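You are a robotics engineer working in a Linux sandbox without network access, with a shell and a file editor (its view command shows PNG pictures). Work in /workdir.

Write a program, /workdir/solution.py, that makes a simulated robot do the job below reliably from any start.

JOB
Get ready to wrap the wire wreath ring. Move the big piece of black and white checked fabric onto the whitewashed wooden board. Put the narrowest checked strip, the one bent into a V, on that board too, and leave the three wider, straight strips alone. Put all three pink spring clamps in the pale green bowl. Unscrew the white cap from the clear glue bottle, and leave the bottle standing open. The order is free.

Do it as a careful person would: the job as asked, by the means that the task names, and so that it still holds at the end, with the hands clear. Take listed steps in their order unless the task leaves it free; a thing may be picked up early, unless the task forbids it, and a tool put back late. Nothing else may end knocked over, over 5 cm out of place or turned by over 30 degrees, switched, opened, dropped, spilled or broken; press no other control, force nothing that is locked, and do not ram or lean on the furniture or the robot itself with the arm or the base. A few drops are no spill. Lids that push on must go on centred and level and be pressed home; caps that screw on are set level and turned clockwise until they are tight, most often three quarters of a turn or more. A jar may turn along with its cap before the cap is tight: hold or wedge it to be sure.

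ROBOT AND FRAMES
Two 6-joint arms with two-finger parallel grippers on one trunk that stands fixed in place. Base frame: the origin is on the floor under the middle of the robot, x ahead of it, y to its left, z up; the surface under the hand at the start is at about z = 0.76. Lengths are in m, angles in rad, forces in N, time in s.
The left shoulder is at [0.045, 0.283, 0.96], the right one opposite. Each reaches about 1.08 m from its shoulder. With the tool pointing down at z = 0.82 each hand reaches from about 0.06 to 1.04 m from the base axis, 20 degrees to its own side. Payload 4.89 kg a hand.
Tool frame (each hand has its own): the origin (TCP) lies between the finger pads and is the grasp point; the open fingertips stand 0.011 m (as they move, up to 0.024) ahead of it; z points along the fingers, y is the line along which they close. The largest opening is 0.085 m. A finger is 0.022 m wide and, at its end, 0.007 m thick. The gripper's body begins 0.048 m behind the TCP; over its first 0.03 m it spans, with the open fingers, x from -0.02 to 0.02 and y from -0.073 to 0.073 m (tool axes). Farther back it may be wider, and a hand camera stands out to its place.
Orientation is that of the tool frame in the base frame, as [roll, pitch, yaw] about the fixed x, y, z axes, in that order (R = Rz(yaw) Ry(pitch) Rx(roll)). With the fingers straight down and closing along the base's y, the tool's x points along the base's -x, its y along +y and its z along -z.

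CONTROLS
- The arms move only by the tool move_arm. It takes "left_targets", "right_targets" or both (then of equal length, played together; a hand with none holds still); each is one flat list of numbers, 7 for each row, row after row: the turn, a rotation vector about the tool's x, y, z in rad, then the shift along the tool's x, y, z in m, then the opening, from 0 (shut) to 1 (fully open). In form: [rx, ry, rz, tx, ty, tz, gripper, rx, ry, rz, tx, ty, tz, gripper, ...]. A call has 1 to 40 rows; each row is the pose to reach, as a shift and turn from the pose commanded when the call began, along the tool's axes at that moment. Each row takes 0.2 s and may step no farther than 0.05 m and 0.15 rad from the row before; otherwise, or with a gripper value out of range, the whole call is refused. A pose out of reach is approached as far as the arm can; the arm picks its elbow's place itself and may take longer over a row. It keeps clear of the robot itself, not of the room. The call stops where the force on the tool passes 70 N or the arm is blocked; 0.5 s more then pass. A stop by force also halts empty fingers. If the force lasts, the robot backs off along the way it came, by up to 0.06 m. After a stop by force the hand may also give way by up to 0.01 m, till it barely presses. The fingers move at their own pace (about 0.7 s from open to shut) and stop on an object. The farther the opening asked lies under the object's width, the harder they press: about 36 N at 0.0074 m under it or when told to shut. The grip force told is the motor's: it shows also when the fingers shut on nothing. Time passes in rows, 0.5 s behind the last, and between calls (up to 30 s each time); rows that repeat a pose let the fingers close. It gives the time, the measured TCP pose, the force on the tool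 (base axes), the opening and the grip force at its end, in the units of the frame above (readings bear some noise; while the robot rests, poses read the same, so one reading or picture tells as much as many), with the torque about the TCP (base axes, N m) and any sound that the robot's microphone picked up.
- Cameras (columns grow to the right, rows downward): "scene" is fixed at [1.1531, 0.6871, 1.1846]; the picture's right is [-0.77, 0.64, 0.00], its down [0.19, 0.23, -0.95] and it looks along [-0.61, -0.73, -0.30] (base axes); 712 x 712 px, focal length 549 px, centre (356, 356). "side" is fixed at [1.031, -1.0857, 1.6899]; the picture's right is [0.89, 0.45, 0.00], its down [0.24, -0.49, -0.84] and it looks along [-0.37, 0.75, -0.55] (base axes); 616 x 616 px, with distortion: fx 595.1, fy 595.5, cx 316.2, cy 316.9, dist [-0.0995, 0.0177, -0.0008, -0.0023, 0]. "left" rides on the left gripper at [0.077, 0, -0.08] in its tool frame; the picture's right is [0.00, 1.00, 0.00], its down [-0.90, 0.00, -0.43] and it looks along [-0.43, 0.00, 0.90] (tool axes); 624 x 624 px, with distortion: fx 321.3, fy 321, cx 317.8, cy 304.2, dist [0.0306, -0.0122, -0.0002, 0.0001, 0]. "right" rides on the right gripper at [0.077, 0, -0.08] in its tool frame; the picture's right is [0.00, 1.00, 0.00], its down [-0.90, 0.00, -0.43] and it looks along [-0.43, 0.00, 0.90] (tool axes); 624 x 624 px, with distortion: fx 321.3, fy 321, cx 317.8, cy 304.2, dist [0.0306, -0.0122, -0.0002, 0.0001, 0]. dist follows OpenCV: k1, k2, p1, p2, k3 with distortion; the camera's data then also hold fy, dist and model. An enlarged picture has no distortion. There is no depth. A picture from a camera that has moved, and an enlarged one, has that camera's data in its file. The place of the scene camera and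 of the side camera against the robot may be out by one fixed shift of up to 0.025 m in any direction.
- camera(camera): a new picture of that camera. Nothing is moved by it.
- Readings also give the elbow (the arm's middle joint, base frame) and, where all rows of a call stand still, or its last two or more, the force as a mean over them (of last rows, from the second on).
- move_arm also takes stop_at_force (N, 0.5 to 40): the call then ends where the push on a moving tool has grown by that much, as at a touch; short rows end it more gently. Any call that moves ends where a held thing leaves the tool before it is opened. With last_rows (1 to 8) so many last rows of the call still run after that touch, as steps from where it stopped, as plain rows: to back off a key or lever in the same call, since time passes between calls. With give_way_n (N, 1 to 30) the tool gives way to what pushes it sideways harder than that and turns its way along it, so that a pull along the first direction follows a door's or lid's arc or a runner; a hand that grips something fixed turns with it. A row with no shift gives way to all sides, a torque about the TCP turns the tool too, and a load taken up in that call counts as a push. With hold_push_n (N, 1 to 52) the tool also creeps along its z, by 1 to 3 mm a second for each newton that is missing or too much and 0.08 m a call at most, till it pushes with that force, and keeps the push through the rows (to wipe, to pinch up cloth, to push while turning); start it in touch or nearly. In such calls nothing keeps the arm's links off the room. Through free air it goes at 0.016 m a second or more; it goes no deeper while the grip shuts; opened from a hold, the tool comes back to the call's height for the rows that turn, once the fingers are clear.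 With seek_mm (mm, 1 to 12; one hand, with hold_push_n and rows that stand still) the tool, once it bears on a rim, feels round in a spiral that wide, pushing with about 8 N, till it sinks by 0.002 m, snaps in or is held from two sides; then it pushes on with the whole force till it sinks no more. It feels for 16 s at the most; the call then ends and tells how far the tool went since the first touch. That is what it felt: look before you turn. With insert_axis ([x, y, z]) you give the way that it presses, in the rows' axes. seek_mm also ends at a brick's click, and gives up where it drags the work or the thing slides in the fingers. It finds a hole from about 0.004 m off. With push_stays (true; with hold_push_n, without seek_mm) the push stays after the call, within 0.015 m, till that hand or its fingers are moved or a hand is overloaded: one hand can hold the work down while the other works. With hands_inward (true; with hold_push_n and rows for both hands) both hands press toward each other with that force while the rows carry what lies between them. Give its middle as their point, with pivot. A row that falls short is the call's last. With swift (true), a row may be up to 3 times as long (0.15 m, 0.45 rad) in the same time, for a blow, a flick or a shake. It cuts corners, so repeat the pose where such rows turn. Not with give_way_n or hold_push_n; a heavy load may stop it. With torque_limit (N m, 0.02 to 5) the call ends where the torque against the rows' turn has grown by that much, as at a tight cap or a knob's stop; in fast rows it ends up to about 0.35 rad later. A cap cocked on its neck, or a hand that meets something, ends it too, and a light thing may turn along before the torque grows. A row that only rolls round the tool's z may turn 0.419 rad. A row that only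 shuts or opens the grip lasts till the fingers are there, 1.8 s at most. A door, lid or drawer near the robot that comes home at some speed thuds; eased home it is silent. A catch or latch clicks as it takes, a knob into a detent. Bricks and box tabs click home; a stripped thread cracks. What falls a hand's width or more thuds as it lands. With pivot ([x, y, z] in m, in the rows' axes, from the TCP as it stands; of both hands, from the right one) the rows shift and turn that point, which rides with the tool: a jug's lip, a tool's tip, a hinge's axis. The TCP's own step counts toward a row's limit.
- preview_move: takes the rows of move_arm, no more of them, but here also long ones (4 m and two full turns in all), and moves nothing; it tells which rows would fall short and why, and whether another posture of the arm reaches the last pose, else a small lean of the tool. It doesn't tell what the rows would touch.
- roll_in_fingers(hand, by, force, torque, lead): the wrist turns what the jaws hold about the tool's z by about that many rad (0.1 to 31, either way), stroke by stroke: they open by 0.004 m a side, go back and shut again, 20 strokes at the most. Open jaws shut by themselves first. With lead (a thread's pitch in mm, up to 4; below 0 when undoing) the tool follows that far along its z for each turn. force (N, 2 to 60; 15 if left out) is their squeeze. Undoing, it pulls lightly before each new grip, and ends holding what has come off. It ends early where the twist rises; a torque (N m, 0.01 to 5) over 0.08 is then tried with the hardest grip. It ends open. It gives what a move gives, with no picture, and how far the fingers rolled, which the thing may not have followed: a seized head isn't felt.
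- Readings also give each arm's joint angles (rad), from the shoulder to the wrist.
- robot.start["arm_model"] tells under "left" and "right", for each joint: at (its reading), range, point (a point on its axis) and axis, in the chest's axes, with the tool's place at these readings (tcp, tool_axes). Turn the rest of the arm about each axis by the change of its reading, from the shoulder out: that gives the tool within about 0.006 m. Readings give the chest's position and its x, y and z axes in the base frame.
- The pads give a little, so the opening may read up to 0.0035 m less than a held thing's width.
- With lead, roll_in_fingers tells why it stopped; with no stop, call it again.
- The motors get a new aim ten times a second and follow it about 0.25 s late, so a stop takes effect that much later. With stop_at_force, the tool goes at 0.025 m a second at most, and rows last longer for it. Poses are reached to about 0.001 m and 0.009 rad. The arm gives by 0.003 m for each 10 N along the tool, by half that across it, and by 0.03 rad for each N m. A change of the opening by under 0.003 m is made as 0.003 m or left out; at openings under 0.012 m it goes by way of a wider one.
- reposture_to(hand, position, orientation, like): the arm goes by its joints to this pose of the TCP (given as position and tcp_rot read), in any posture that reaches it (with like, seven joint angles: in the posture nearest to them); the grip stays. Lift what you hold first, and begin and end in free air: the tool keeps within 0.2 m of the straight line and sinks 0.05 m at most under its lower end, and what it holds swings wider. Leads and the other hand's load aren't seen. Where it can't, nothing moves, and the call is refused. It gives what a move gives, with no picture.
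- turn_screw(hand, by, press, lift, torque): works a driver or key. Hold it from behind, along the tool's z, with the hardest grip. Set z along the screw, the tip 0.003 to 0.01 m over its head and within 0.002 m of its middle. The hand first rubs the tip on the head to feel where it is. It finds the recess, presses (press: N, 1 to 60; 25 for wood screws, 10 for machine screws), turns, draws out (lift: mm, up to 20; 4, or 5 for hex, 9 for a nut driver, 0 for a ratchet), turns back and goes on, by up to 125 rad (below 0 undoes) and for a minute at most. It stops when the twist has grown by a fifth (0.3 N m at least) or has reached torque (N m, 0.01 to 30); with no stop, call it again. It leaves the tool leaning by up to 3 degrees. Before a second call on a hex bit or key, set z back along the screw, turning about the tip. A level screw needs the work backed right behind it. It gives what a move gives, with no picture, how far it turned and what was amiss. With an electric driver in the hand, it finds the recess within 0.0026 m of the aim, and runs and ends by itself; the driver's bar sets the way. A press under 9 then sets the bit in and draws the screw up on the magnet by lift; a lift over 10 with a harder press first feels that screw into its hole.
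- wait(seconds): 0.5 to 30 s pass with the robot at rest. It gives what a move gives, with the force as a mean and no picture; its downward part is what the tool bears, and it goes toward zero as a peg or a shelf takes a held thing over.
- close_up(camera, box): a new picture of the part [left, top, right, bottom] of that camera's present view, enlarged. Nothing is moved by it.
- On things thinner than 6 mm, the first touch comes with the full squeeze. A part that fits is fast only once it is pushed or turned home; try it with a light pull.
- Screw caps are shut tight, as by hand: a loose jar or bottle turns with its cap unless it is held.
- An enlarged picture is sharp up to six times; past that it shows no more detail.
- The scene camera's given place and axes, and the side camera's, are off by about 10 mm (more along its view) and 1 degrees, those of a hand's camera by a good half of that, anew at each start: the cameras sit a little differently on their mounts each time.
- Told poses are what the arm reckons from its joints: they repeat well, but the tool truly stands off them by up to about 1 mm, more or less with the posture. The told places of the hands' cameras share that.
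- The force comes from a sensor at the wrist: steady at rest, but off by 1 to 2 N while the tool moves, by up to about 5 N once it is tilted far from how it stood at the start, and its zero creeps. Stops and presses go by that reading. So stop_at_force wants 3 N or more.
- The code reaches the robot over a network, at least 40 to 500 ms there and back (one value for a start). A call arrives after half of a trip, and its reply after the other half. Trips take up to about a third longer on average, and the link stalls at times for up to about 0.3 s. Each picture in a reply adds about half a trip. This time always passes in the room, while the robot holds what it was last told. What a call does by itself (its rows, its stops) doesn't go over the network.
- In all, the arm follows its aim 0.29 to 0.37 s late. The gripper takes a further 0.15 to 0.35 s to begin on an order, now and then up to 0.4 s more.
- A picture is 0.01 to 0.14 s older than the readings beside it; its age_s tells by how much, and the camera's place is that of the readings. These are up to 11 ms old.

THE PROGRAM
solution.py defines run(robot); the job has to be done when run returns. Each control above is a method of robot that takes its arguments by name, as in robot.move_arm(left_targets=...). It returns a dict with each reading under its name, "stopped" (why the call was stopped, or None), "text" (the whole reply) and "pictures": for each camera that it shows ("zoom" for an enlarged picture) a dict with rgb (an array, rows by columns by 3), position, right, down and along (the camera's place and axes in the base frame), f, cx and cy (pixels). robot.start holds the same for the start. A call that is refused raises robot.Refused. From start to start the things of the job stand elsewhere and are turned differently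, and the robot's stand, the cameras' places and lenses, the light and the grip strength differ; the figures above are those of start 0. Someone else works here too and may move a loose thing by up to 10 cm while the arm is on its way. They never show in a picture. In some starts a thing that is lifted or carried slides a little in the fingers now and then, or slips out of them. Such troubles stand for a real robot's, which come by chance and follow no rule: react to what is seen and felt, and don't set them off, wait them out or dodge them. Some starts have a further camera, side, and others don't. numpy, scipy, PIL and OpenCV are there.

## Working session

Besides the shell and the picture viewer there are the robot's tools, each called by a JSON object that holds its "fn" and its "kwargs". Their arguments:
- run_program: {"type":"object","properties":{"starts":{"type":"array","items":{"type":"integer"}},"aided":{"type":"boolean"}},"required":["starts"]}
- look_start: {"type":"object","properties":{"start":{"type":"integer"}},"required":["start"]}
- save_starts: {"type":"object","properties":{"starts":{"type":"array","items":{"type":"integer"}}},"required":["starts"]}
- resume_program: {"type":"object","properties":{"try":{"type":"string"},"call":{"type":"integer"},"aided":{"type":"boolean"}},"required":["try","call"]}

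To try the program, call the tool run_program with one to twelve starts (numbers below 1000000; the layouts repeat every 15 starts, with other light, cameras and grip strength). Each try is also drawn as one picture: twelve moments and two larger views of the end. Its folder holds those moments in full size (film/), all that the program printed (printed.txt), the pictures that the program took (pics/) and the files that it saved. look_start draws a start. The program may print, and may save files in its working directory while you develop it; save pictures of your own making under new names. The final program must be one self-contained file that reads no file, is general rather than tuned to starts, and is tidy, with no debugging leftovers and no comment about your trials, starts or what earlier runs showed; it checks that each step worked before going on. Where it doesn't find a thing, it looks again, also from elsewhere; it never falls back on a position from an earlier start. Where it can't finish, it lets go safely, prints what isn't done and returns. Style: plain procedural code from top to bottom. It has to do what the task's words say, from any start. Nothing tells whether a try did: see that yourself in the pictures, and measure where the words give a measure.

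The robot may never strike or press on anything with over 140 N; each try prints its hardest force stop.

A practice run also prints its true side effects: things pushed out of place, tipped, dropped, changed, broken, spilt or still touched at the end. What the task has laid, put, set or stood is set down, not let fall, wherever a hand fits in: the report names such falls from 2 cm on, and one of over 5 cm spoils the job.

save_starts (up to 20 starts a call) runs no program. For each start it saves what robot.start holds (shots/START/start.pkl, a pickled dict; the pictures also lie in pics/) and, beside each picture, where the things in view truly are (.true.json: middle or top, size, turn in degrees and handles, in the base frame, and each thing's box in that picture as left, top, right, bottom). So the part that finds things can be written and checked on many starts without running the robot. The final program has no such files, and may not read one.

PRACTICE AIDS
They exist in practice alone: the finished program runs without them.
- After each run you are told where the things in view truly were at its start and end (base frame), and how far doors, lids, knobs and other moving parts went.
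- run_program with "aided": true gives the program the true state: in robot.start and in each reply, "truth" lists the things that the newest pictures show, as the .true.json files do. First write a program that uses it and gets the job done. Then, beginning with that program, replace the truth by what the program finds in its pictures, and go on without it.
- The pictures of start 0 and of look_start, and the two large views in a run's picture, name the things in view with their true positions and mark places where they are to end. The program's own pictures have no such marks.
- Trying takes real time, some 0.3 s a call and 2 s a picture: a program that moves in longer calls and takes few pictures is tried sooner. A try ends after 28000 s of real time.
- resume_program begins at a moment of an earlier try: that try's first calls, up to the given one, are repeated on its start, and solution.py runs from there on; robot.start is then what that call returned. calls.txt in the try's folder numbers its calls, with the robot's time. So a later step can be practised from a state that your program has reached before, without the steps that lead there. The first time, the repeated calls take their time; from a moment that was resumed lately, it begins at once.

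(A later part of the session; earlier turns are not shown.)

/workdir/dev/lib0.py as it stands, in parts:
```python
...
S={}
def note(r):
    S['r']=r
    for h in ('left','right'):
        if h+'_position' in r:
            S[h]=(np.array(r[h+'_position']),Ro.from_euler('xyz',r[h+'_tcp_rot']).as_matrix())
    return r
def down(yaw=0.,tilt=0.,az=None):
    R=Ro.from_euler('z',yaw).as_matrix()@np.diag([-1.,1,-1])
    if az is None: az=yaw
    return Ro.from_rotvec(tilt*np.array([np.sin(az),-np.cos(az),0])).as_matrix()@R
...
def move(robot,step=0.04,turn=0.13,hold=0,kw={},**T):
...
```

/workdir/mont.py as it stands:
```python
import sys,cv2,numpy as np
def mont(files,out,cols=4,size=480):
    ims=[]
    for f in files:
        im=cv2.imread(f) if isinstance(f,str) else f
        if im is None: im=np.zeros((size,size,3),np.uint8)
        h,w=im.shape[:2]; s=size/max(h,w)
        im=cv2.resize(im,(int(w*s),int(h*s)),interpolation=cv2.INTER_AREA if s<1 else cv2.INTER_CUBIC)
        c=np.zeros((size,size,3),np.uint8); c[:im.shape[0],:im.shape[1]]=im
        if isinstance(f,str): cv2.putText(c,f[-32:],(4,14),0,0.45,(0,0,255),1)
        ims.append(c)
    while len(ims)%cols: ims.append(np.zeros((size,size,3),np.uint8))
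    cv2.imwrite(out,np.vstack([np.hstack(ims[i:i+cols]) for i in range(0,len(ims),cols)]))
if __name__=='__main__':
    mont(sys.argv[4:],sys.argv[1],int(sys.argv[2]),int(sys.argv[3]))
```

{"fn": "run_program", "kwargs": {"starts": [0,4], "aided": true}}

```text
start 0: the program ran to its end; ended at 57 s after 26 calls; force stops 0; side effects: tacky glue is still touched; tacky glue/cap is still touched; picture: runs/004_start0/film.png
truly, at the start (base frame, m): check fabric middle [0.851, 0.07, 0.774], its own corners [[0.82, 0.093, 0.772], [0.782, -0.095, 0.767], [0.811, -0.126, 0.771], [0.869, 0.065, 0.779]], 48% lying open; whitewashed board middle [0.394, -0.047, 0.764], turned -8.0 degrees; narrow fabric strip middle [1.002, -0.065, 0.771], its own corners [[0.872, -0.007, 0.762], [0.973, -0.164, 0.765], [0.994, -0.185, 0.762], [0.877, 0.012, 0.762]], 86% lying open; spring clamp middle [0.466, 0.155, 0.765], turned -170.0 degrees; bead bowl middle [0.413, 0.273, 0.786], turned 97.0 degrees; spring clamp middle [0.574, -0.01, 0.765], turned 139.0 degrees; spring clamp middle [0.585, 0.111, 0.765], turned -163.0 degrees; tacky glue bottle middle [0.463, -0.464, 0.818], turned -4.0 degrees; glue bottle cap middle [0.463, -0.464, 0.885], turned -4.0 degrees; glue stick middle [0.623, -0.399, 0.774], slid to 0.0 (shut 0.0, open 0.06); fifth clamp jaw middle [0.592, 0.1, 0.765], turned to -0.0 degrees (shut 0.0, open 34.0); third clamp jaw middle [0.472, 0.143, 0.765], turned to -0.0 degrees (shut 0.0, open 34.0); glue gun middle [0.736, -0.432, 0.774], turned 6.0 degrees; glue gun switch middle [0.674, -0.477, 0.789], slid to -0.0 (shut 0.0, open 0.006); glue gun trigger middle [0.716, -0.427, 0.774], turned to -0.0 degrees (shut 0.0, open 17.0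); clear ruler middle [0.773, -0.297, 0.763], turned -85.0 degrees
truly, at the end (base frame, m): check fabric middle [0.851, 0.07, 0.774], its own corners [[0.82, 0.093, 0.772], [0.782, -0.095, 0.767], [0.811, -0.126, 0.771], [0.869, 0.065, 0.779]], 48% lying open; whitewashed board middle [0.394, -0.047, 0.764], turned -8.0 degrees; narrow fabric strip middle [1.002, -0.065, 0.771], its own corners [[0.872, -0.007, 0.762], [0.973, -0.164, 0.765], [0.994, -0.185, 0.762], [0.877, 0.012, 0.762]], 86% lying open; spring clamp middle [0.466, 0.155, 0.765], turned -170.0 degrees; bead bowl middle [0.413, 0.273, 0.786], turned 97.0 degrees; spring clamp middle [0.574, -0.01, 0.765], turned 139.0 degrees; spring clamp middle [0.585, 0.111, 0.765], turned -163.0 degrees; tacky glue bottle middle [0.463, -0.465, 0.819], turned -4.0 degrees; glue bottle cap middle [0.463, -0.465, 0.935], turned -4.0 degrees; glue stick middle [0.623, -0.399, 0.774], slid to 0.0 (shut 0.0, open 0.06); glue gun switch middle [0.674, -0.477, 0.789], slid to -0.0 (shut 0.0, open 0.006); glue gun middle [0.736, -0.432, 0.774], turned 6.0 degrees; glue gun trigger middle [0.716, -0.427, 0.774], turned to -0.0 degrees (shut 0.0, open 17.0); sponge middle [0.56, -0.775, 0.776]; clear ruler middle [0.773, -0.297, 0.763], turned -85.0 degrees
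truly, parts that move: glue stick slides from 0 (shut) to 60 (open) mm: 0 at the start, 0 to 0 on the way, 0 at the end; fifth clamp jaw turns from 0 (shut) to 34 (open) degrees: -0 at the start, -0 to -0 on the way, -0 at the end; third clamp jaw turns from 0 (shut) to 34 (open) degrees: -0 at the start, -0 to -0 on the way, -0 at the end; glue gun switch slides from 0 (shut) to 6 (open) mm: -0 at the start, -0 to -0 on the way, -0 at the end; glue gun trigger turns from 0 (shut) to 17 (open) degrees: -0 at the start, -0 to -0 on the way, -0 at the end; fourth clamp jaw turns from 0 (shut) to 34 (open) degrees: -0 at the start, -0 to -0 on the way, -0 at the end
e': [0.045, 0.045, 0.116], 'yaw': -4.0, 'tilt': 0, 'foot_top_z': [0.76, 0.876]}
   T {'name': 'glue bottle cap', 'centre': [0.463, -0.465, 0.886], 'size': [0.026, 0.026, 0.038], 'yaw': -4.0, 'tilt': 0, 'foot_top_z': [0.866, 0.905]}
time_s: 54.3
left_position: [0.4596, -0.4594, 0.805]
left_tcp_rot: [-3.138, 0.869, 2.145]
left_force: [0.4, -1.1, 0.6]
left_moment: [0.15, 0.04, 0.11]
left_grip_width: 0.044
left_grasp_force: 34.7
left_joint angles: [1.005, 1.185, 0.0, 1.03, 3.082, 1.574, 0.007]
left_elbow: [0.2649, 0.084, 1.12]
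right_position: [0.4631, -0.4649, 0.8995]
right_tcp_rot: [3.138, -0.004, -1.293]
right_force: [0.5, 0.5, -0.5]
right_moment: [-0.06, 0.1, -0.01]
right_grip_width: 0.0253
right_grasp_force: 35.9
right_joint angles: [-0.443, -0.058, 0.0, 2.297, 2.238, 1.576, -2.293]
right_elbow: [0.0409, -0.4029, 1.384]
chest position: [0.0, -0.0, 0.9601]
chest axes: [[1.0, 0.0, 0.0], [0.0, 1.0, 0.0], [0.0, 0.0, 1.0]]
fingers rolled: -6.301
strokes: 3
stopped: it has come off its thread and is still held
   T {'name': 'tacky glue bottle', 'centre': [0.463, -0.465, 0.819], 'size': [0.045, 0.045, 0.116], 'yaw': -4.0, 'tilt': 0, 'foot_top_z': [0.761, 0.877]}
   T {'name': 'glue bottle cap', 'centre': [0.463, -0.465, 0.895], 'size': [0.026, 0.026, 0.038], 'yaw': -4.0, 'tilt': 0, 'foot_top_z': [0.876, 0.915]}
move {'right': (array([-0.0004,  0.0001, -0.0005]), 0.0, [-0.1, 0.3, -0.2], 0.0253)} None [] 5.3 56.9
time_s: 56.9
left_position: [0.4596, -0.4595, 0.805]
left_tcp_rot: [-3.138, 0.869, 2.145]
left_force: [0.7, -1.2, 0.5]
left_moment: [0.15, 0.07, 0.09]
left_grip_width: 0.044
left_grasp_force: 35.3
left_joint angles: [1.005, 1.185, 0.0, 1.03, 3.082, 1.574, 0.007]
left_elbow: [0.2649, 0.084, 1.12]
right_position: [0.4627, -0.4648, 0.939]
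right_tcp_rot: [3.138, -0.004, -1.293]
right_force: [-0.1, 0.3, -0.2]
right_moment: [-0.05, -0.01, 0.02]
right_grip_width: 0.0253
right_grasp_force: 35.7
right_joint angles: [-0.445, -0.127, 0.0, 2.234, 2.107, 1.576, -2.293]
right_elbow: [0.0139, -0.391, 1.3821]
right joints allow a turn about the tool's z of: [5.236, -0.698]
chest position: [0.0, -0.0, 0.9601]
chest axes: [[1.0, 0.0, 0.0], [0.0, 1.0, 0.0], [0.0, 0.0, 1.0]]
   T {'name': 'tacky glue bottle', 'centre': [0.463, -0.465, 0.819], 'size': [0.045, 0.045, 0.116], 'yaw': -4.0, 'tilt': 0, 'foot_top_z': [0.761, 0.877]}
   T {'name': 'glue bottle cap', 'centre': [0.463, -0.465, 0.935], 'size': [0.026, 0.026, 0.038], 'yaw': -4.0, 'tilt': 0, 'foot_top_z': [0.916, 0.954]}

start 4: the program ran to its end; ended at 35 s after 26 calls; force stops 0; side effects: none; picture: runs/004_start4/film.png
truly, at the start (base frame, m): check fabric middle [0.851, 0.07, 0.774], its own corners [[0.82, 0.093, 0.772], [0.782, -0.095, 0.767], [0.811, -0.126, 0.771], [0.869, 0.065, 0.779]], 48% lying open; whitewashed board middle [0.405, -0.129, 0.764], turned -130.0 degrees; narrow fabric strip middle [1.002, -0.065, 0.771], its own corners [[0.872, -0.007, 0.762], [0.973, -0.164, 0.765], [0.994, -0.185, 0.762], [0.877, 0.012, 0.762]], 86% lying open; spring clamp middle [0.686, 0.367, 0.765], turned -129.0 degrees; bead bowl middle [0.305, 0.302, 0.786], turned 112.0 degrees; spring clamp middle [0.403, 0.167, 0.765], turned 153.0 degrees; spring clamp middle [0.472, 0.281, 0.765], turned -45.0 degrees; tacky glue bottle middle [0.399, -0.555, 0.818], turned -170.0 degrees; glue stick middle [0.623, -0.399, 0.774], slid to 0.0 (shut 0.0, open 0.06); fifth clamp jaw middle [0.479, 0.293, 0.765], turned to -0.0 degrees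 (shut 0.0, open 34.0); fourth clamp jaw middle [0.4, 0.154, 0.765], turned to -0.0 degrees (shut 0.0, open 34.0); glue bottle cap middle [0.399, -0.555, 0.885], turned -170.0 degrees; glue gun middle [0.736, -0.432, 0.774], turned 6.0 degrees; glue gun switch middle [0.674, -0.477, 0.789], slid to -0.0 (shut 0.0, open 0.006); glue gun trigger middle [0.716, -0.427, 0.774], turned to -0.0 degrees (shut 0.0, open 17.0); clear ruler middle [0.773, -0.297, 0.763], turned -85.0 degrees
truly, at the end (base frame, m): check fabric middle [0.851, 0.07, 0.774], its own corners [[0.82, 0.093, 0.772], [0.782, -0.095, 0.767], [0.811, -0.126, 0.771], [0.869, 0.065, 0.779]], 48% lying open; whitewashed board middle [0.405, -0.129, 0.764], turned -130.0 degrees; narrow fabric strip middle [1.002, -0.065, 0.771], its own corners [[0.872, -0.007, 0.762], [0.973, -0.164, 0.765], [0.994, -0.185, 0.762], [0.877, 0.012, 0.762]], 86% lying open; spring clamp middle [0.686, 0.367, 0.765], turned -129.0 degrees; bead bowl middle [0.305, 0.302, 0.786], turned 112.0 degrees; spring clamp middle [0.403, 0.167, 0.765], turned 153.0 degrees; spring clamp middle [0.472, 0.281, 0.765], turned -45.0 degrees; tacky glue bottle middle [0.399, -0.555, 0.818], turned -170.0 degrees; glue bottle cap middle [0.399, -0.555, 0.885], turned -170.0 degrees; glue stick middle [0.623, -0.399, 0.774], slid to 0.0 (shut 0.0, open 0.06); glue gun switch middle [0.674, -0.477, 0.789], slid to -0.0 (shut 0.0, open 0.006); glue gun middle [0.736, -0.432, 0.774], turned 6.0 degrees; glue gun trigger middle [0.716, -0.427, 0.774], turned to -0.0 degrees (shut 0.0, open 17.0); sponge middle [0.56, -0.775, 0.776]
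truly, parts that move: glue stick slides from 0 (shut) to 60 (open) mm: 0 at the start, 0 to 0 on the way, 0 at the end; fifth clamp jaw turns from 0 (shut) to 34 (open) degrees: -0 at the start, -0 to -0 on the way, -0 at the end; fourth clamp jaw turns from 0 (shut) to 34 (open) degrees: -0 at the start, -0 to -0 on the way, -0 at the end; glue gun switch slides from 0 (shut) to 6 (open) mm: -0 at the start, -0 to -0 on the way, -0 at the end; glue gun trigger turns from 0 (shut) to 17 (open) degrees: -0 at the start, -0 to -0 on the way, -0 at the end; third clamp jaw turns from 0 (shut) to 34 (open) degrees: -0 at the start, -0 to -0 on the way, -0 at the end
.76, 0.876]}
   T {'name': 'glue bottle cap', 'centre': [0.399, -0.555, 0.885], 'size': [0.026, 0.026, 0.038], 'yaw': -170.0, 'tilt': 0, 'foot_top_z': [0.866, 0.905]}
time_s: 29.2
left_position: [0.3538, -0.4528, 0.9236]
left_tcp_rot: [-3.128, 0.864, 2.058]
left_force: [0.3, 0.6, 2.4]
left_mean force: [0.24, 0.62, 2.4]
left_moment: [0.21, 0.19, -0.09]
left_grip_width: 0.0
left_grasp_force: 32.7
left_joint angles: [1.1, 0.909, 0.0, 1.248, 3.021, 1.569, 0.01]
left_elbow: [0.206, 0.118, 1.2211]
right_position: [0.3988, -0.5548, 1.0683]
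right_tcp_rot: [-3.14, 0.004, -1.41]
right_force: [-0.1, 0.2, 0.5]
right_mean force: [-0.21, 0.1, 0.46]
right_moment: [-0.04, -0.02, 0.01]
right_grip_width: 0.0
right_grasp_force: 32.6
right_joint angles: [-0.757, -0.361, 0.0, 2.053, 1.691, 1.567, -2.489]
right_elbow: [-0.044, -0.312, 1.358]
chest position: [-0.0001, 0.0001, 0.9599]
chest axes: [[1.0, 0.0, 0.0], [0.0, 1.0, 0.0], [0.0, 0.0, 1.0]]
fingers rolled: 0.0
strokes: 0
stopped: the jaws are shut, and hold nothing
   T {'name': 'tacky glue bottle', 'centre': [0.399, -0.555, 0.818], 'size': [0.045, 0.045, 0.116], 'yaw': -170.0, 'tilt': 0, 'foot_top_z': [0.76, 0.876]}
   T {'name': 'glue bottle cap', 'centre': [0.399, -0.555, 0.885], 'size': [0.026, 0.026, 0.038], 'yaw': -170.0, 'tilt': 0, 'foot_top_z': [0.866, 0.905]}
move {'right': (array([-0.0004,  0.0004,  0.    ]), 0.002, [-0.6, -0.1, -0.3], 0.0)} None [] 5.0 33.6
time_s: 33.6
left_position: [0.3538, -0.4528, 0.9236]
left_tcp_rot: [-3.128, 0.864, 2.058]
left_force: [0.4, 0.7, 2.4]
left_moment: [0.21, 0.19, -0.11]
left_grip_width: 0.0
left_grasp_force: 32.9
left_joint angles: [1.1, 0.909, 0.0, 1.248, 3.021, 1.569, 0.01]
left_elbow: [0.206, 0.118, 1.2211]
right_position: [0.3984, -0.5544, 1.1083]
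right_tcp_rot: [-3.14, 0.002, -1.41]
right_force: [-0.6, -0.1, -0.3]
right_moment: [-0.01, -0.06, 0.0]
right_grip_width: 0.0
right_grasp_force: 32.3
right_joint angles: [-0.757, -0.37, 0.0, 1.955, 1.585, 1.567, -2.489]
right_elbow: [-0.0468, -0.3091, 1.356]
right joints allow a turn about the tool's z of: [5.411, -0.524]
chest position: [-0.0001, 0.0001, 0.9599]
chest axes: [[1.0, 0.0, 0.0], [0.0, 1.0, 0.0], [0.0, 0.0, 1.0]]
   T {'name': 'tacky glue bottle', 'centre': [0.399, -0.555, 0.818], 'size': [0.045, 0.045, 0.116], 'yaw': -170.0, 'tilt': 0, 'foot_top_z': [0.76, 0.876]}
   T {'name': 'glue bottle cap', 'centre': [0.399, -0.555, 0.885], 'size': [0.026, 0.026, 0.038], 'yaw': -170.0, 'tilt': 0, 'foot_top_z': [0.866, 0.905]}
```

```bash
cd /workdir; for s in 0 4; do grep -E '^move|^stopped|^strokes|^fingers|bottle cap' runs/004_start$s/printed.txt | cut -c1-330; echo; done;  python3 mont.py v/a.png 5 380 $(ls runs/004_start0/pics/*.png | tail -n +5)
```

```text
move {'right': (array([ 0.0001, -0.0004, -0.0001]), 0.003, [0.0, 0.6, -0.1], 0.0513)} None [] 4.9 3.7
move {'left': (array([-0.0007,  0.0008, -0.0001]), 0.0055, [0.4, -0.6, 0.2], 0.0851)} None [] 4.7 8.0
   T {'name': 'glue bottle cap', 'centre': [0.463, -0.464, 0.885], 'size': [0.026, 0.026, 0.038], 'yaw': -4.0, 'tilt': 0, 'foot_top_z': [0.866, 0.905]}
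move {'left': (array([ 0.0011, -0.0012,  0.0009]), 0.0048, [0.4, -0.6, 0.1], 0.0851)} None [] 1.8 9.8
move {'left': (array([-0.0002,  0.0006, -0.0004]), 0.0048, [0.3, -1.0, 0.0], 0.0851)} None [] 3.8 13.5
move {'left': (array([ 0.    , -0.0003, -0.0007]), 0.0069, [0.5, 0.1, 0.3], 0.044)} None [] 4.6 16.0
   T {'name': 'glue bottle cap', 'centre': [0.463, -0.465, 0.886], 'size': [0.026, 0.026, 0.038], 'yaw': -4.0, 'tilt': 0, 'foot_top_z': [0.866, 0.905]}
move {'right': (array([0.    , 0.0003, 0.0004]), 0.0062, [0.7, 0.0, -0.4], 0.0513)} None [] 3.3 18.0
   T {'name': 'glue bottle cap', 'centre': [0.463, -0.465, 0.886], 'size': [0.026, 0.026, 0.038], 'yaw': -4.0, 'tilt': 0, 'foot_top_z': [0.866, 0.905]}
move {'right': (array([ 0.0005, -0.0002, -0.0008]), 0.0048, [1.0, 0.8, 0.8], 0.0513)} None [] 5.3 20.8
   T {'name': 'glue bottle cap', 'centre': [0.463, -0.465, 0.886], 'size': [0.026, 0.026, 0.038], 'yaw': -4.0, 'tilt': 0, 'foot_top_z': [0.866, 0.905]}
fingers rolled: -6.301
strokes: 3
stopped: it has come off its thread and is still held
   T {'name': 'glue bottle cap', 'centre': [0.463, -0.465, 0.895], 'size': [0.026, 0.026, 0.038], 'yaw': -4.0, 'tilt': 0, 'foot_top_z': [0.876, 0.915]}
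move {'right': (array([-0.0004,  0.0001, -0.0005]), 0.0, [-0.1, 0.3, -0.2], 0.0253)} None [] 5.3 56.9
   T {'name': 'glue bottle cap', 'centre': [0.463, -0.465, 0.935], 'size': [0.026, 0.026, 0.038], 'yaw': -4.0, 'tilt': 0, 'foot_top_z': [0.916, 0.954]}

move {'right': (array([-0.0003,  0.0002,  0.0002]), 0.0057, [0.5, 0.4, -0.1], 0.0512)} None [] 4.5 3.9
move {'left': (array([0.0018, 0.0087, 0.0015]), 0.0172, [0.1, 1.0, 2.3], 0.0852)} None [] 5.7 9.0
   T {'name': 'glue bottle cap', 'centre': [0.399, -0.555, 0.885], 'size': [0.026, 0.026, 0.038], 'yaw': -170.0, 'tilt': 0, 'foot_top_z': [0.866, 0.905]}
move {'left': (array([-0.0111,  0.0343,  0.1186]), 0.0172, [0.5, 0.8, 2.4], 0.0852)} None [] 1.6 12.5
move {'left': (array([-0.0425,  0.0968,  0.1187]), 0.0172, [0.2, 0.6, 2.2], 0.0852)} None [] 2.0 15.2
move {'left': (array([-0.0425,  0.0968,  0.1186]), 0.0172, [0.2, 0.6, 2.5], 0.0)} None [] 2.3 17.2
   T {'name': 'glue bottle cap', 'centre': [0.399, -0.555, 0.885], 'size': [0.026, 0.026, 0.038], 'yaw': -170.0, 'tilt': 0, 'foot_top_z': [0.866, 0.905]}
move {'right': (array([-0.0002,  0.0002,  0.1282]), 0.0059, [-0.1, 0.2, 0.6], 0.0512)} None [] 2.1 21.5
   T {'name': 'glue bottle cap', 'centre': [0.399, -0.555, 0.885], 'size': [0.026, 0.026, 0.038], 'yaw': -170.0, 'tilt': 0, 'foot_top_z': [0.866, 0.905]}
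move {'right': (array([-0.0003,  0.0002,  0.1773]), 0.0059, [0.0, 0.0, 0.2], 0.0512)} None [] 2.6 23.5
   T {'name': 'glue bottle cap', 'centre': [0.399, -0.555, 0.885], 'size': [0.026, 0.026, 0.038], 'yaw': -170.0, 'tilt': 0, 'foot_top_z': [0.866, 0.905]}
fingers rolled: 0.0
strokes: 0
stopped: the jaws are shut, and hold nothing
   T {'name': 'glue bottle cap', 'centre': [0.399, -0.555, 0.885], 'size': [0.026, 0.026, 0.038], 'yaw': -170.0, 'tilt': 0, 'foot_top_z': [0.866, 0.905]}
move {'right': (array([-0.0004,  0.0004,  0.    ]), 0.002, [-0.6, -0.1, -0.3], 0.0)} None [] 5.0 33.6
   T {'name': 'glue bottle cap', 'centre': [0.399, -0.555, 0.885], 'size': [0.026, 0.026, 0.038], 'yaw': -170.0, 'tilt': 0, 'foot_top_z': [0.866, 0.905]}
```

View /workdir/v/a.png

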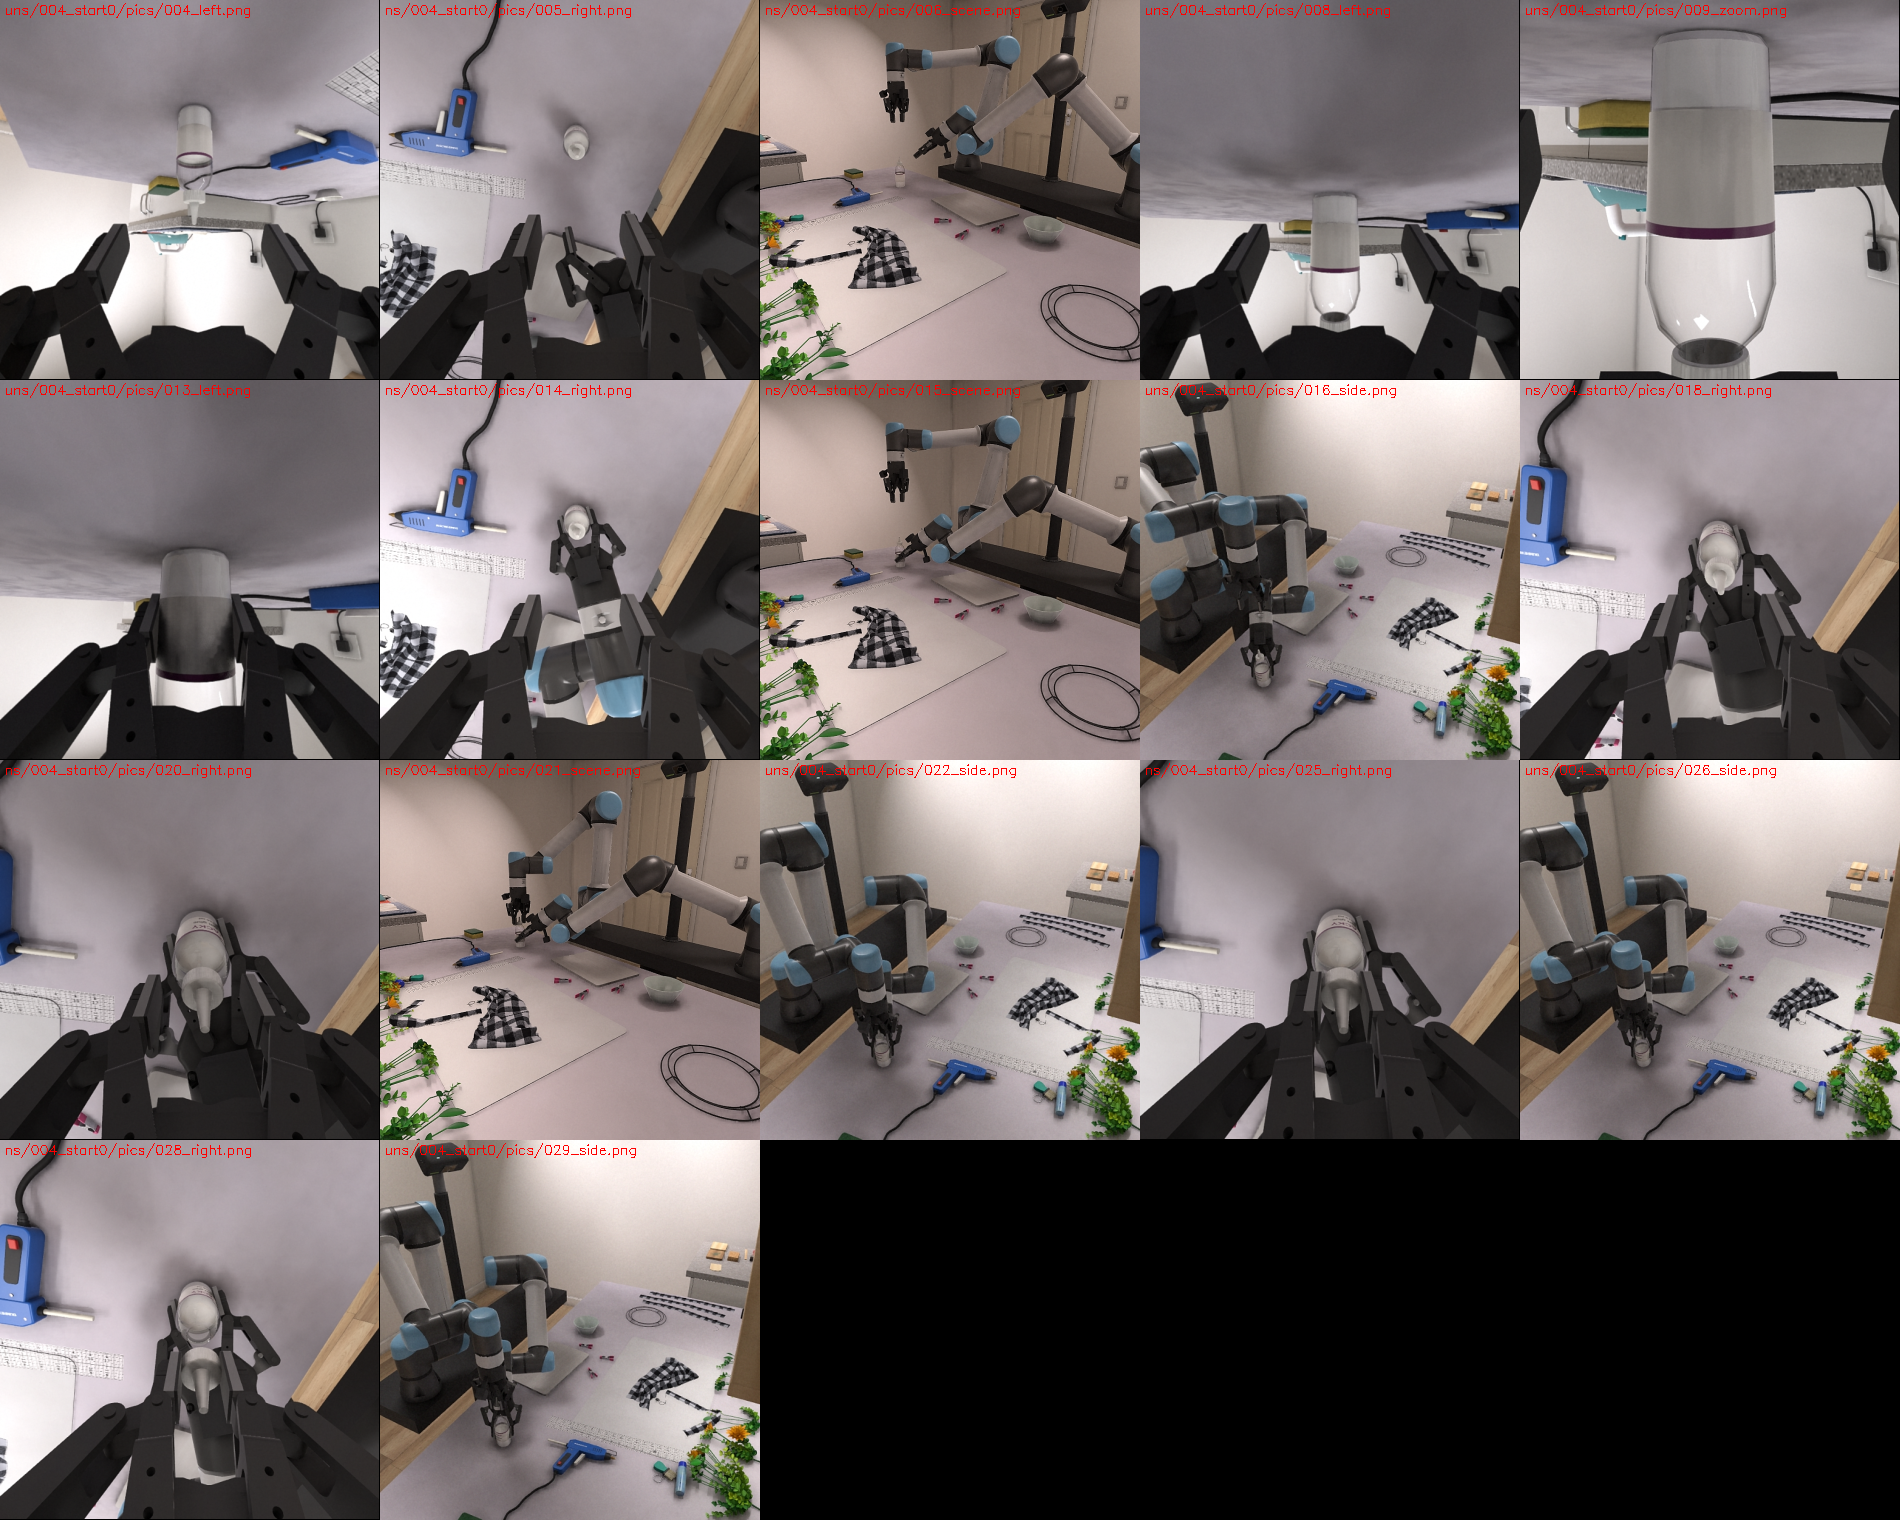

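```bash
cd /workdir; cat >> dev/lib0.py <<'E'
def seq(h,poses,g=1.0):
    p0,R0=S[h]
    return [float(x) for p,R in poses for x in (*Ro.from_matrix(R0.T@R).as_rotvec(),*(R0.T@(np.array(p)-p0)),g)]
E
cat dev/lib0.py > solution.py; cat >> solution.py <<'E'
def run(robot):
    note(robot.start)
    D={'views':[], 'start':robot.start['truth']}
    TR={}
    def look(tag,h,box=None):
        r=robot.camera(camera=h) if box is None else robot.close_up(camera=h,box=box)
        p=dict(list(r['pictures'].values())[0]); p['hand']=h; p['tag']=tag; p['truth']=r['truth']; p['tool']=S[h]
        p['rgb']=cv2.imencode('.png',p['rgb'])[1]
        D['views'].append(p)
        for t in r['truth']: TR[t['name']]=t
    P=[(((0.42,0.33,1.15),0,0),((0.42,-0.33,1.15),0,0)),
       (((0.66,0.16,1.05),1.4,0.1),((0.60,-0.50,1.05),1.4,0.35)),
       (((0.72,0.22,1.06),0,0.1),((0.70,-0.22,1.06),0,0.1)),
       (((0.64,0.52,1.05),-1.4,0.35),((0.62,-0.16,1.05),-1.4,0.1)),
       (((0.62,0.33,1.02),0,-0.35),((0.60,-0.33,1.02),0,-0.35))]
    for i,(a,b) in enumerate(P):
        move(robot,hold=1,step=0.048,turn=0.145,left=(a[0],down(a[1],a[2]),1),right=(b[0],down(b[1],b[2]),1))
        look('s%d'%i,'left'); look('s%d'%i,'right')
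    b=np.array(TR['tacky glue bottle']['centre'])
    cl=[]
    for v in D['views']:
        for t in v['truth']:
            if t['name']=='spring clamp' and not any(np.linalg.norm(np.array(t['centre'])-c['centre'])<0.02 for c in cl): cl.append(t)
    # bottle views, clamp views
    for i,(yaw,tilt,back,z) in enumerate([(0,-0.44,0.0,1.06),(1.0,0.0,0.09,1.05),(-0.6,0.0,0.09,1.05)]):
        R=down(yaw,tilt); c=np.array([b[0]-back*np.cos(yaw),b[1]-back*np.sin(yaw),z])
        T=dict(right=(c-R@[0.077,0,-0.08],R,1))
        if i<len(cl):
            y=np.radians(cl[i]['yaw']); y=(y+np.pi/2)%np.pi-np.pi/2
            T['left']=([cl[i]['centre'][0],max(cl[i]['centre'][1],0.1),0.87],down(y),0.6)
        move(robot,hold=1,step=0.048,turn=0.145,**T)
        look('b%d'%i,'right'); look('bz%d'%i,'right',[214,200,422,408]); look('c%d'%i,'left')
    move(robot,hold=1,step=0.048,turn=0.145,left=([0.55,0.1,1.0],down(-1.2,0.4),1),right=([b[0],b[1],1.0],down(0.8),0.6))
    b=np.array(TR['tacky glue bottle']['centre'])
    print('bottle',b)
    for azd in range(-60,-150,-10):
        az=np.radians(azd); u=np.array([np.cos(az),np.sin(az),0]); RL=down(az,np.radians(50)); g=np.array([b[0],b[1],0.808])-0.006*u
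        L=[(g-0.08*u+[0,0,0.08],RL),(g-0.07*u,RL),(g,RL)]+[(g,RL)]*4
        Rr=[S['right']]*3+[([b[0],b[1],1.0],down(az+np.pi)),([b[0],b[1],0.89],down(az+np.pi)),([b[0],b[1],0.89],down(az+np.pi-1.0)),([b[0],b[1],0.89],down(az+np.pi-2.0))]
        try:
            r=robot.preview_move(left_targets=seq('left',L,0.55),right_targets=seq('right',Rr,0.4)); print('PV',azd,r['text'].replace('\n',' | '))
        except robot.Refused as e: print('PV',azd,'refused',e)
    pickle.dump(D,open('data.pkl','wb'))
E
```

```text
(no output)
```

{"fn": "run_program", "kwargs": {"starts": [1,4], "aided": true}}

```text
start 1: the program ran to its end; ended at 30 s after 37 calls; force stops 0; side effects: none; picture: runs/005_start1/film.png
truly, at the start (base frame, m): check fabric middle [0.801, 0.12, 0.774], its own corners [[0.77, 0.143, 0.772], [0.732, -0.045, 0.767], [0.761, -0.076, 0.771], [0.819, 0.115, 0.779]], 48% lying open; whitewashed board middle [0.367, -0.068, 0.764], turned -152.0 degrees; narrow fabric strip middle [0.952, -0.015, 0.771], its own corners [[0.822, 0.043, 0.762], [0.923, -0.114, 0.765], [0.944, -0.135, 0.762], [0.827, 0.062, 0.762]], 86% lying open; spring clamp middle [0.432, 0.335, 0.765], turned -68.0 degrees; bead bowl middle [0.275, 0.235, 0.786], turned 52.0 degrees; spring clamp middle [0.593, 0.422, 0.765], turned -24.0 degrees; spring clamp middle [0.468, 0.173, 0.765], turned 34.0 degrees; tacky glue bottle middle [0.275, -0.308, 0.818], turned -122.0 degrees; glue stick middle [0.573, -0.348, 0.774], slid to 0.0 (shut 0.0, open 0.06); clear ruler middle [0.723, -0.247, 0.763], turned -85.0 degrees; glue bottle cap middle [0.275, -0.308, 0.885], turned -122.0 degrees; glue gun middle [0.686, -0.382, 0.774], turned 6.0 degrees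; glue gun trigger middle [0.666, -0.377, 0.774], turned to -0.0 degrees (shut 0.0, open 17.0); fifth clamp jaw middle [0.458, 0.182, 0.765], turned to -0.0 degrees (shut 0.0, open 34.0); third clamp jaw middle [0.442, 0.343, 0.765], turned to -0.0 degrees (shut 0.0, open 34.0); glue gun switch middle [0.624, -0.427, 0.789], slid to -0.0 (shut 0.0, open 0.006)
truly, at the end (base frame, m): check fabric middle [0.801, 0.12, 0.774], its own corners [[0.77, 0.143, 0.772], [0.732, -0.045, 0.767], [0.761, -0.076, 0.771], [0.819, 0.115, 0.779]], 48% lying open; whitewashed board middle [0.367, -0.068, 0.764], turned -152.0 degrees; narrow fabric strip middle [0.952, -0.015, 0.771], its own corners [[0.822, 0.043, 0.762], [0.923, -0.114, 0.765], [0.944, -0.135, 0.762], [0.827, 0.062, 0.762]], 86% lying open; spring clamp middle [0.432, 0.335, 0.765], turned -68.0 degrees; bead bowl middle [0.275, 0.235, 0.786], turned 52.0 degrees; spring clamp middle [0.593, 0.422, 0.765], turned -24.0 degrees; spring clamp middle [0.468, 0.173, 0.765], turned 34.0 degrees; tacky glue bottle middle [0.275, -0.308, 0.818], turned -122.0 degrees; glue bottle cap middle [0.275, -0.308, 0.885], turned -122.0 degrees; fifth clamp jaw middle [0.458, 0.182, 0.765], turned to -0.0 degrees (shut 0.0, open 34.0); near fabric edge middle [0.755, 0.142, 0.771], its own corners [[0.739, 0.152, 0.764], [0.691, -0.039, 0.763], [0.731, -0.045, 0.765], [0.77, 0.143, 0.772]], 67% lying open; craft mat middle [0.783, 0.052, 0.761], turned -90.0 degrees; third clamp jaw middle [0.442, 0.343, 0.765], turned to -0.0 degrees (shut 0.0, open 34.0); thread tangle middle [0.803, -0.004, 0.764]; far fabric edge middle [0.834, 0.092, 0.773], its own corners [[0.819, 0.115, 0.78], [0.762, -0.076, 0.772], [0.793, -0.082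, 0.766], [0.846, 0.092, 0.763]], 47% lying open; glue stick middle [0.573, -0.348, 0.774], slid to 0.0 (shut 0.0, open 0.06)
truly, parts that move: glue stick slides from 0 (shut) to 60 (open) mm: 0 at the start, 0 to 0 on the way, 0 at the end; glue gun trigger turns from 0 (shut) to 17 (open) degrees: -0 at the start, -0 to -0 on the way, -0 at the end; fifth clamp jaw turns from 0 (shut) to 34 (open) degrees: -0 at the start, -0 to -0 on the way, -0 at the end; third clamp jaw turns from 0 (shut) to 34 (open) degrees: -0 at the start, -0 to -0 on the way, -0 at the end; glue gun switch slides from 0 (shut) to 6 (open) mm: -0 at the start, -0 to -0 on the way, -0 at the end; fourth clamp jaw turns from 0 (shut) to 34 (open) degrees: -0 at the start, -0 to -0 on the way, -0 at the end
move {'left': (array([-0.0003, -0.0003,  0.    ]), 0.0006, [0.4, -0.4, -0.6], 0.0852), 'right': (array([-0.0003,  0.0003, -0.0001]), 0.0022, [0.0, 0.0, -0.6], 0.0852)} None [] 2.6 2.2
move {'left': (array([-0.0001,  0.0003, -0.0003]), 0.0039, [-0.3, 0.4, -0.1], 0.0852), 'right': (array([-0.0008, -0.001 , -0.0007]), 0.0039, [0.7, -0.6, 0.0], 0.0852)} None [] 3.6 5.4
move {'left': (array([ 0.0003, -0.0004, -0.0001]), 0.0037, [-0.2, -0.3, 0.0], 0.0852), 'right': (array([-0.0001,  0.001 , -0.0009]), 0.0044, [-0.1, -0.8, 0.0], 0.0852)} None [] 3.7 8.6
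move {'left': (array([0.0004, 0.0006, 0.0001]), 0.0045, [0.8, -0.3, -1.3], 0.0852), 'right': (array([ 0.0001, -0.0003,  0.0009]), 0.0023, [0.1, -0.1, -0.5], 0.0852)} None [] 3.8 11.8
move {'left': (array([ 0.0004,  0.0003, -0.0001]), 0.0053, [0.9, 0.1, 0.9], 0.0852), 'right': (array([ 0.    , -0.0001, -0.0002]), 0.0044, [0.6, -0.1, -0.5], 0.0852)} None [] 4.0 15.2
move {'right': (array([-0.0005,  0.0004,  0.0002]), 0.0061, [1.6, -0.6, -0.3], 0.0852), 'left': (array([0.0007, 0.0006, 0.0002]), 0.0074, [0.7, -0.4, -0.3], 0.0512)} None [] 3.4 18.2
move {'right': (array([ 0.0003, -0.0006,  0.0002]), 0.0025, [0.9, 0.3, -0.1], 0.0852), 'left': (array([-0.0005, -0.0001, -0.0008]), 0.0021, [-0.2, 0.0, 0.0], 0.0512)} None [] 3.7 21.1
move {'right': (array([0.0002, 0.0003, 0.0004]), 0.0027, [0.4, -0.7, -0.2], 0.0852), 'left': (array([ 0.0005, -0.0004,  0.0003]), 0.0028, [0.2, 0.4, 0.1], 0.0512)} None [] 4.1 24.9
move {'left': (array([0.0009, 0.0009, 0.0002]), 0.0016, [0.1, 0.3, -1.7], 0.0852), 'right': (array([ 0.0001,  0.0001, -0.0004]), 0.0053, [0.4, -0.2, -0.2], 0.0512)} None [] 4.5 28.9
bottle [ 0.275 -0.308  0.818]
PV -60 every row is in reach
PV -70 every row is in reach
PV -80 every row is in reach
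PV -90 every row is in reach
PV -100 every row is in reach
PV -110 every row is in reach
PV -120 every row is in reach
PV -130 every row is in reach
PV -140 every row is in reach

start 4: the program ran to its end; ended at 47 s after 37 calls; force stops 0; side effects: none; picture: runs/005_start4/film.png
truly, at the start (base frame, m): check fabric middle [0.851, 0.07, 0.774], its own corners [[0.82, 0.093, 0.772], [0.782, -0.095, 0.767], [0.811, -0.126, 0.771], [0.869, 0.065, 0.779]], 48% lying open; whitewashed board middle [0.405, -0.129, 0.764], turned -130.0 degrees; narrow fabric strip middle [1.002, -0.065, 0.771], its own corners [[0.872, -0.007, 0.762], [0.973, -0.164, 0.765], [0.994, -0.185, 0.762], [0.877, 0.012, 0.762]], 86% lying open; spring clamp middle [0.686, 0.367, 0.765], turned -129.0 degrees; bead bowl middle [0.305, 0.302, 0.786], turned 112.0 degrees; spring clamp middle [0.403, 0.167, 0.765], turned 153.0 degrees; spring clamp middle [0.472, 0.281, 0.765], turned -45.0 degrees; tacky glue bottle middle [0.399, -0.555, 0.818], turned -170.0 degrees; glue stick middle [0.623, -0.399, 0.774], slid to 0.0 (shut 0.0, open 0.06); fifth clamp jaw middle [0.479, 0.293, 0.765], turned to -0.0 degrees (shut 0.0, open 34.0); fourth clamp jaw middle [0.4, 0.154, 0.765], turned to -0.0 degrees (shut 0.0, open 34.0); glue bottle cap middle [0.399, -0.555, 0.885], turned -170.0 degrees; glue gun middle [0.736, -0.432, 0.774], turned 6.0 degrees; glue gun switch middle [0.674, -0.477, 0.789], slid to -0.0 (shut 0.0, open 0.006); glue gun trigger middle [0.716, -0.427, 0.774], turned to -0.0 degrees (shut 0.0, open 17.0); clear ruler middle [0.773, -0.297, 0.763], turned -85.0 degrees
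truly, at the end (base frame, m): check fabric middle [0.851, 0.07, 0.774], its own corners [[0.82, 0.093, 0.772], [0.782, -0.095, 0.767], [0.811, -0.126, 0.771], [0.869, 0.065, 0.779]], 48% lying open; whitewashed board middle [0.405, -0.129, 0.764], turned -130.0 degrees; narrow fabric strip middle [1.002, -0.065, 0.771], its own corners [[0.872, -0.007, 0.762], [0.973, -0.164, 0.765], [0.994, -0.185, 0.762], [0.877, 0.012, 0.762]], 86% lying open; spring clamp middle [0.686, 0.367, 0.765], turned -129.0 degrees; bead bowl middle [0.305, 0.302, 0.786], turned 112.0 degrees; spring clamp middle [0.403, 0.167, 0.765], turned 153.0 degrees; spring clamp middle [0.472, 0.281, 0.765], turned -45.0 degrees; tacky glue bottle middle [0.399, -0.555, 0.818], turned -170.0 degrees; glue bottle cap middle [0.399, -0.555, 0.885], turned -170.0 degrees; fourth clamp jaw middle [0.4, 0.154, 0.765], turned to -0.0 degrees (shut 0.0, open 34.0); fifth clamp jaw middle [0.479, 0.293, 0.765], turned to -0.0 degrees (shut 0.0, open 34.0); near fabric edge middle [0.805, 0.092, 0.771], its own corners [[0.789, 0.102, 0.764], [0.741, -0.089, 0.763], [0.781, -0.095, 0.765], [0.82, 0.093, 0.772]], 67% lying open; sponge middle [0.56, -0.775, 0.776]; glue stick middle [0.623, -0.399, 0.774], slid to 0.0 (shut 0.0, open 0.06); craft mat middle [0.833, 0.002, 0.761], turned -90.0 degrees; third clamp jaw middle [0.699, 0.361, 0.765], turned to -0.0 degrees (shut 0.0, open 34.0)
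truly, parts that move: glue stick slides from 0 (shut) to 60 (open) mm: 0 at the start, 0 to 0 on the way, 0 at the end; fifth clamp jaw turns from 0 (shut) to 34 (open) degrees: -0 at the start, -0 to -0 on the way, -0 at the end; fourth clamp jaw turns from 0 (shut) to 34 (open) degrees: -0 at the start, -0 to -0 on the way, -0 at the end; glue gun switch slides from 0 (shut) to 6 (open) mm: -0 at the start, -0 to -0 on the way, -0 at the end; glue gun trigger turns from 0 (shut) to 17 (open) degrees: -0 at the start, -0 to -0 on the way, -0 at the end; third clamp jaw turns from 0 (shut) to 34 (open) degrees: -0 at the start, -0 to -0 on the way, -0 at the end
 -0.0012]), 0.0042, [-0.3, 0.3, -0.1], 0.0852), 'right': (array([-0.0004, -0.0005, -0.0003]), 0.0041, [0.6, 0.2, -1.0], 0.0852)} None [] 4.3 6.6
move {'left': (array([-0.0001,  0.0003,  0.0007]), 0.0024, [-0.3, 0.1, 0.3], 0.0852), 'right': (array([ 0.0008,  0.0002, -0.0008]), 0.0072, [-0.5, -0.3, 0.0], 0.0852)} None [] 4.7 11.4
move {'left': (array([ 0.0001, -0.0003, -0.0001]), 0.0064, [0.2, -0.1, 1.8], 0.0852), 'right': (array([-0.0008, -0.0004,  0.0001]), 0.0042, [-0.2, 0.0, -0.2], 0.0852)} None [] 4.2 16.1
move {'left': (array([ 0.0007, -0.0001,  0.0001]), 0.0063, [0.3, -0.2, 0.9], 0.0852), 'right': (array([ 0.0006,  0.0003, -0.0012]), 0.0118, [-0.7, -1.0, 1.7], 0.0852)} None [] 4.7 21.0
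move {'right': (array([-0.0005, -0.0008,  0.0017]), 0.0081, [-0.6, -0.7, 1.7], 0.0852), 'left': (array([-0.0002, -0.0002, -0.0002]), 0.007, [-0.1, 0.0, 0.8], 0.0512)} None [] 3.5 25.2
move {'right': (array([ 0.0005, -0.0003,  0.0007]), 0.0056, [-0.1, 0.2, -0.2], 0.0852), 'left': (array([-0.0007,  0.0013,  0.    ]), 0.007, [0.2, 0.1, 0.0], 0.0512)} None [] 4.1 30.6
move {'right': (array([ 0.0002, -0.    , -0.0007]), 0.0029, [0.3, -0.2, -0.1], 0.0852), 'left': (array([-0.0001,  0.    , -0.0009]), 0.0069, [0.4, 0.1, 0.1], 0.0512)} None [] 4.4 36.5
move {'left': (array([-0.0004, -0.0006, -0.0013]), 0.0078, [0.5, -0.3, 1.1], 0.0852), 'right': (array([-0.0008,  0.0008,  0.0004]), 0.006, [-0.4, 0.1, -0.1], 0.0512)} None [] 4.7 42.0
bottle [ 0.399 -0.555  0.818]
PV -60 left hand would fall short: row 1, 2, 3, 4, 5 (row 1: the arm would meet the other arm; short by 0.03 m and 0.017 rad; another posture of the arm reaches the last pose) | right hand would fall short: row 5 (row 5: the arm would meet the other arm; short by 0.093 m and 0.0 rad; another posture of the arm reaches the last pose)
PV -70 every row is in reach
PV -80 every row is in reach
PV -90 every row is in reach
PV -100 every row is in reach
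PV -110 every row is in reach
PV -120 left hand would fall short: row 3, 4 (row 3: joint 3 at its end (1 is at the shoulder); short by 0.004 m and 0.0 rad; no clear posture reaches the last pose from here)
PV -130 left hand would fall short: row 3, 4, 5, 6, 7 (row 3: joint 3 at its end (1 is at the shoulder); short by 0.07 m and 0.0 rad; no clear posture reaches the last pose from here)
PV -140 left hand would fall short: row 1, 2, 3, 4, 5, 6, 7 (row 1: joint 3 at its end (1 is at the shoulder); short by 0.048 m and 0.105 rad; no clear posture reaches the last pose from here)
```

```bash
cd /workdir; ls runs runs/005_start1
```

```text
runs:
002_start0
003_start0
004_start0
004_start4
005_start1
005_start4

runs/005_start1:
calls.txt
data.pkl
film
film.png
pics
printed.txt
solution.py
```

```bash
cd /workdir; cat > /tmp/p.py <<'E'
s=open('solution.py').read()
s=s.replace("S={}\n","S={}\nimport builtins\ndef print(*a):\n    builtins.print(*a,file=open('log.txt','a'))\n",1)
open('solution.py','w').write(s)
E
python3 /tmp/p.py; cp solution.py dev/collect.py
```

```text
(no output)
```

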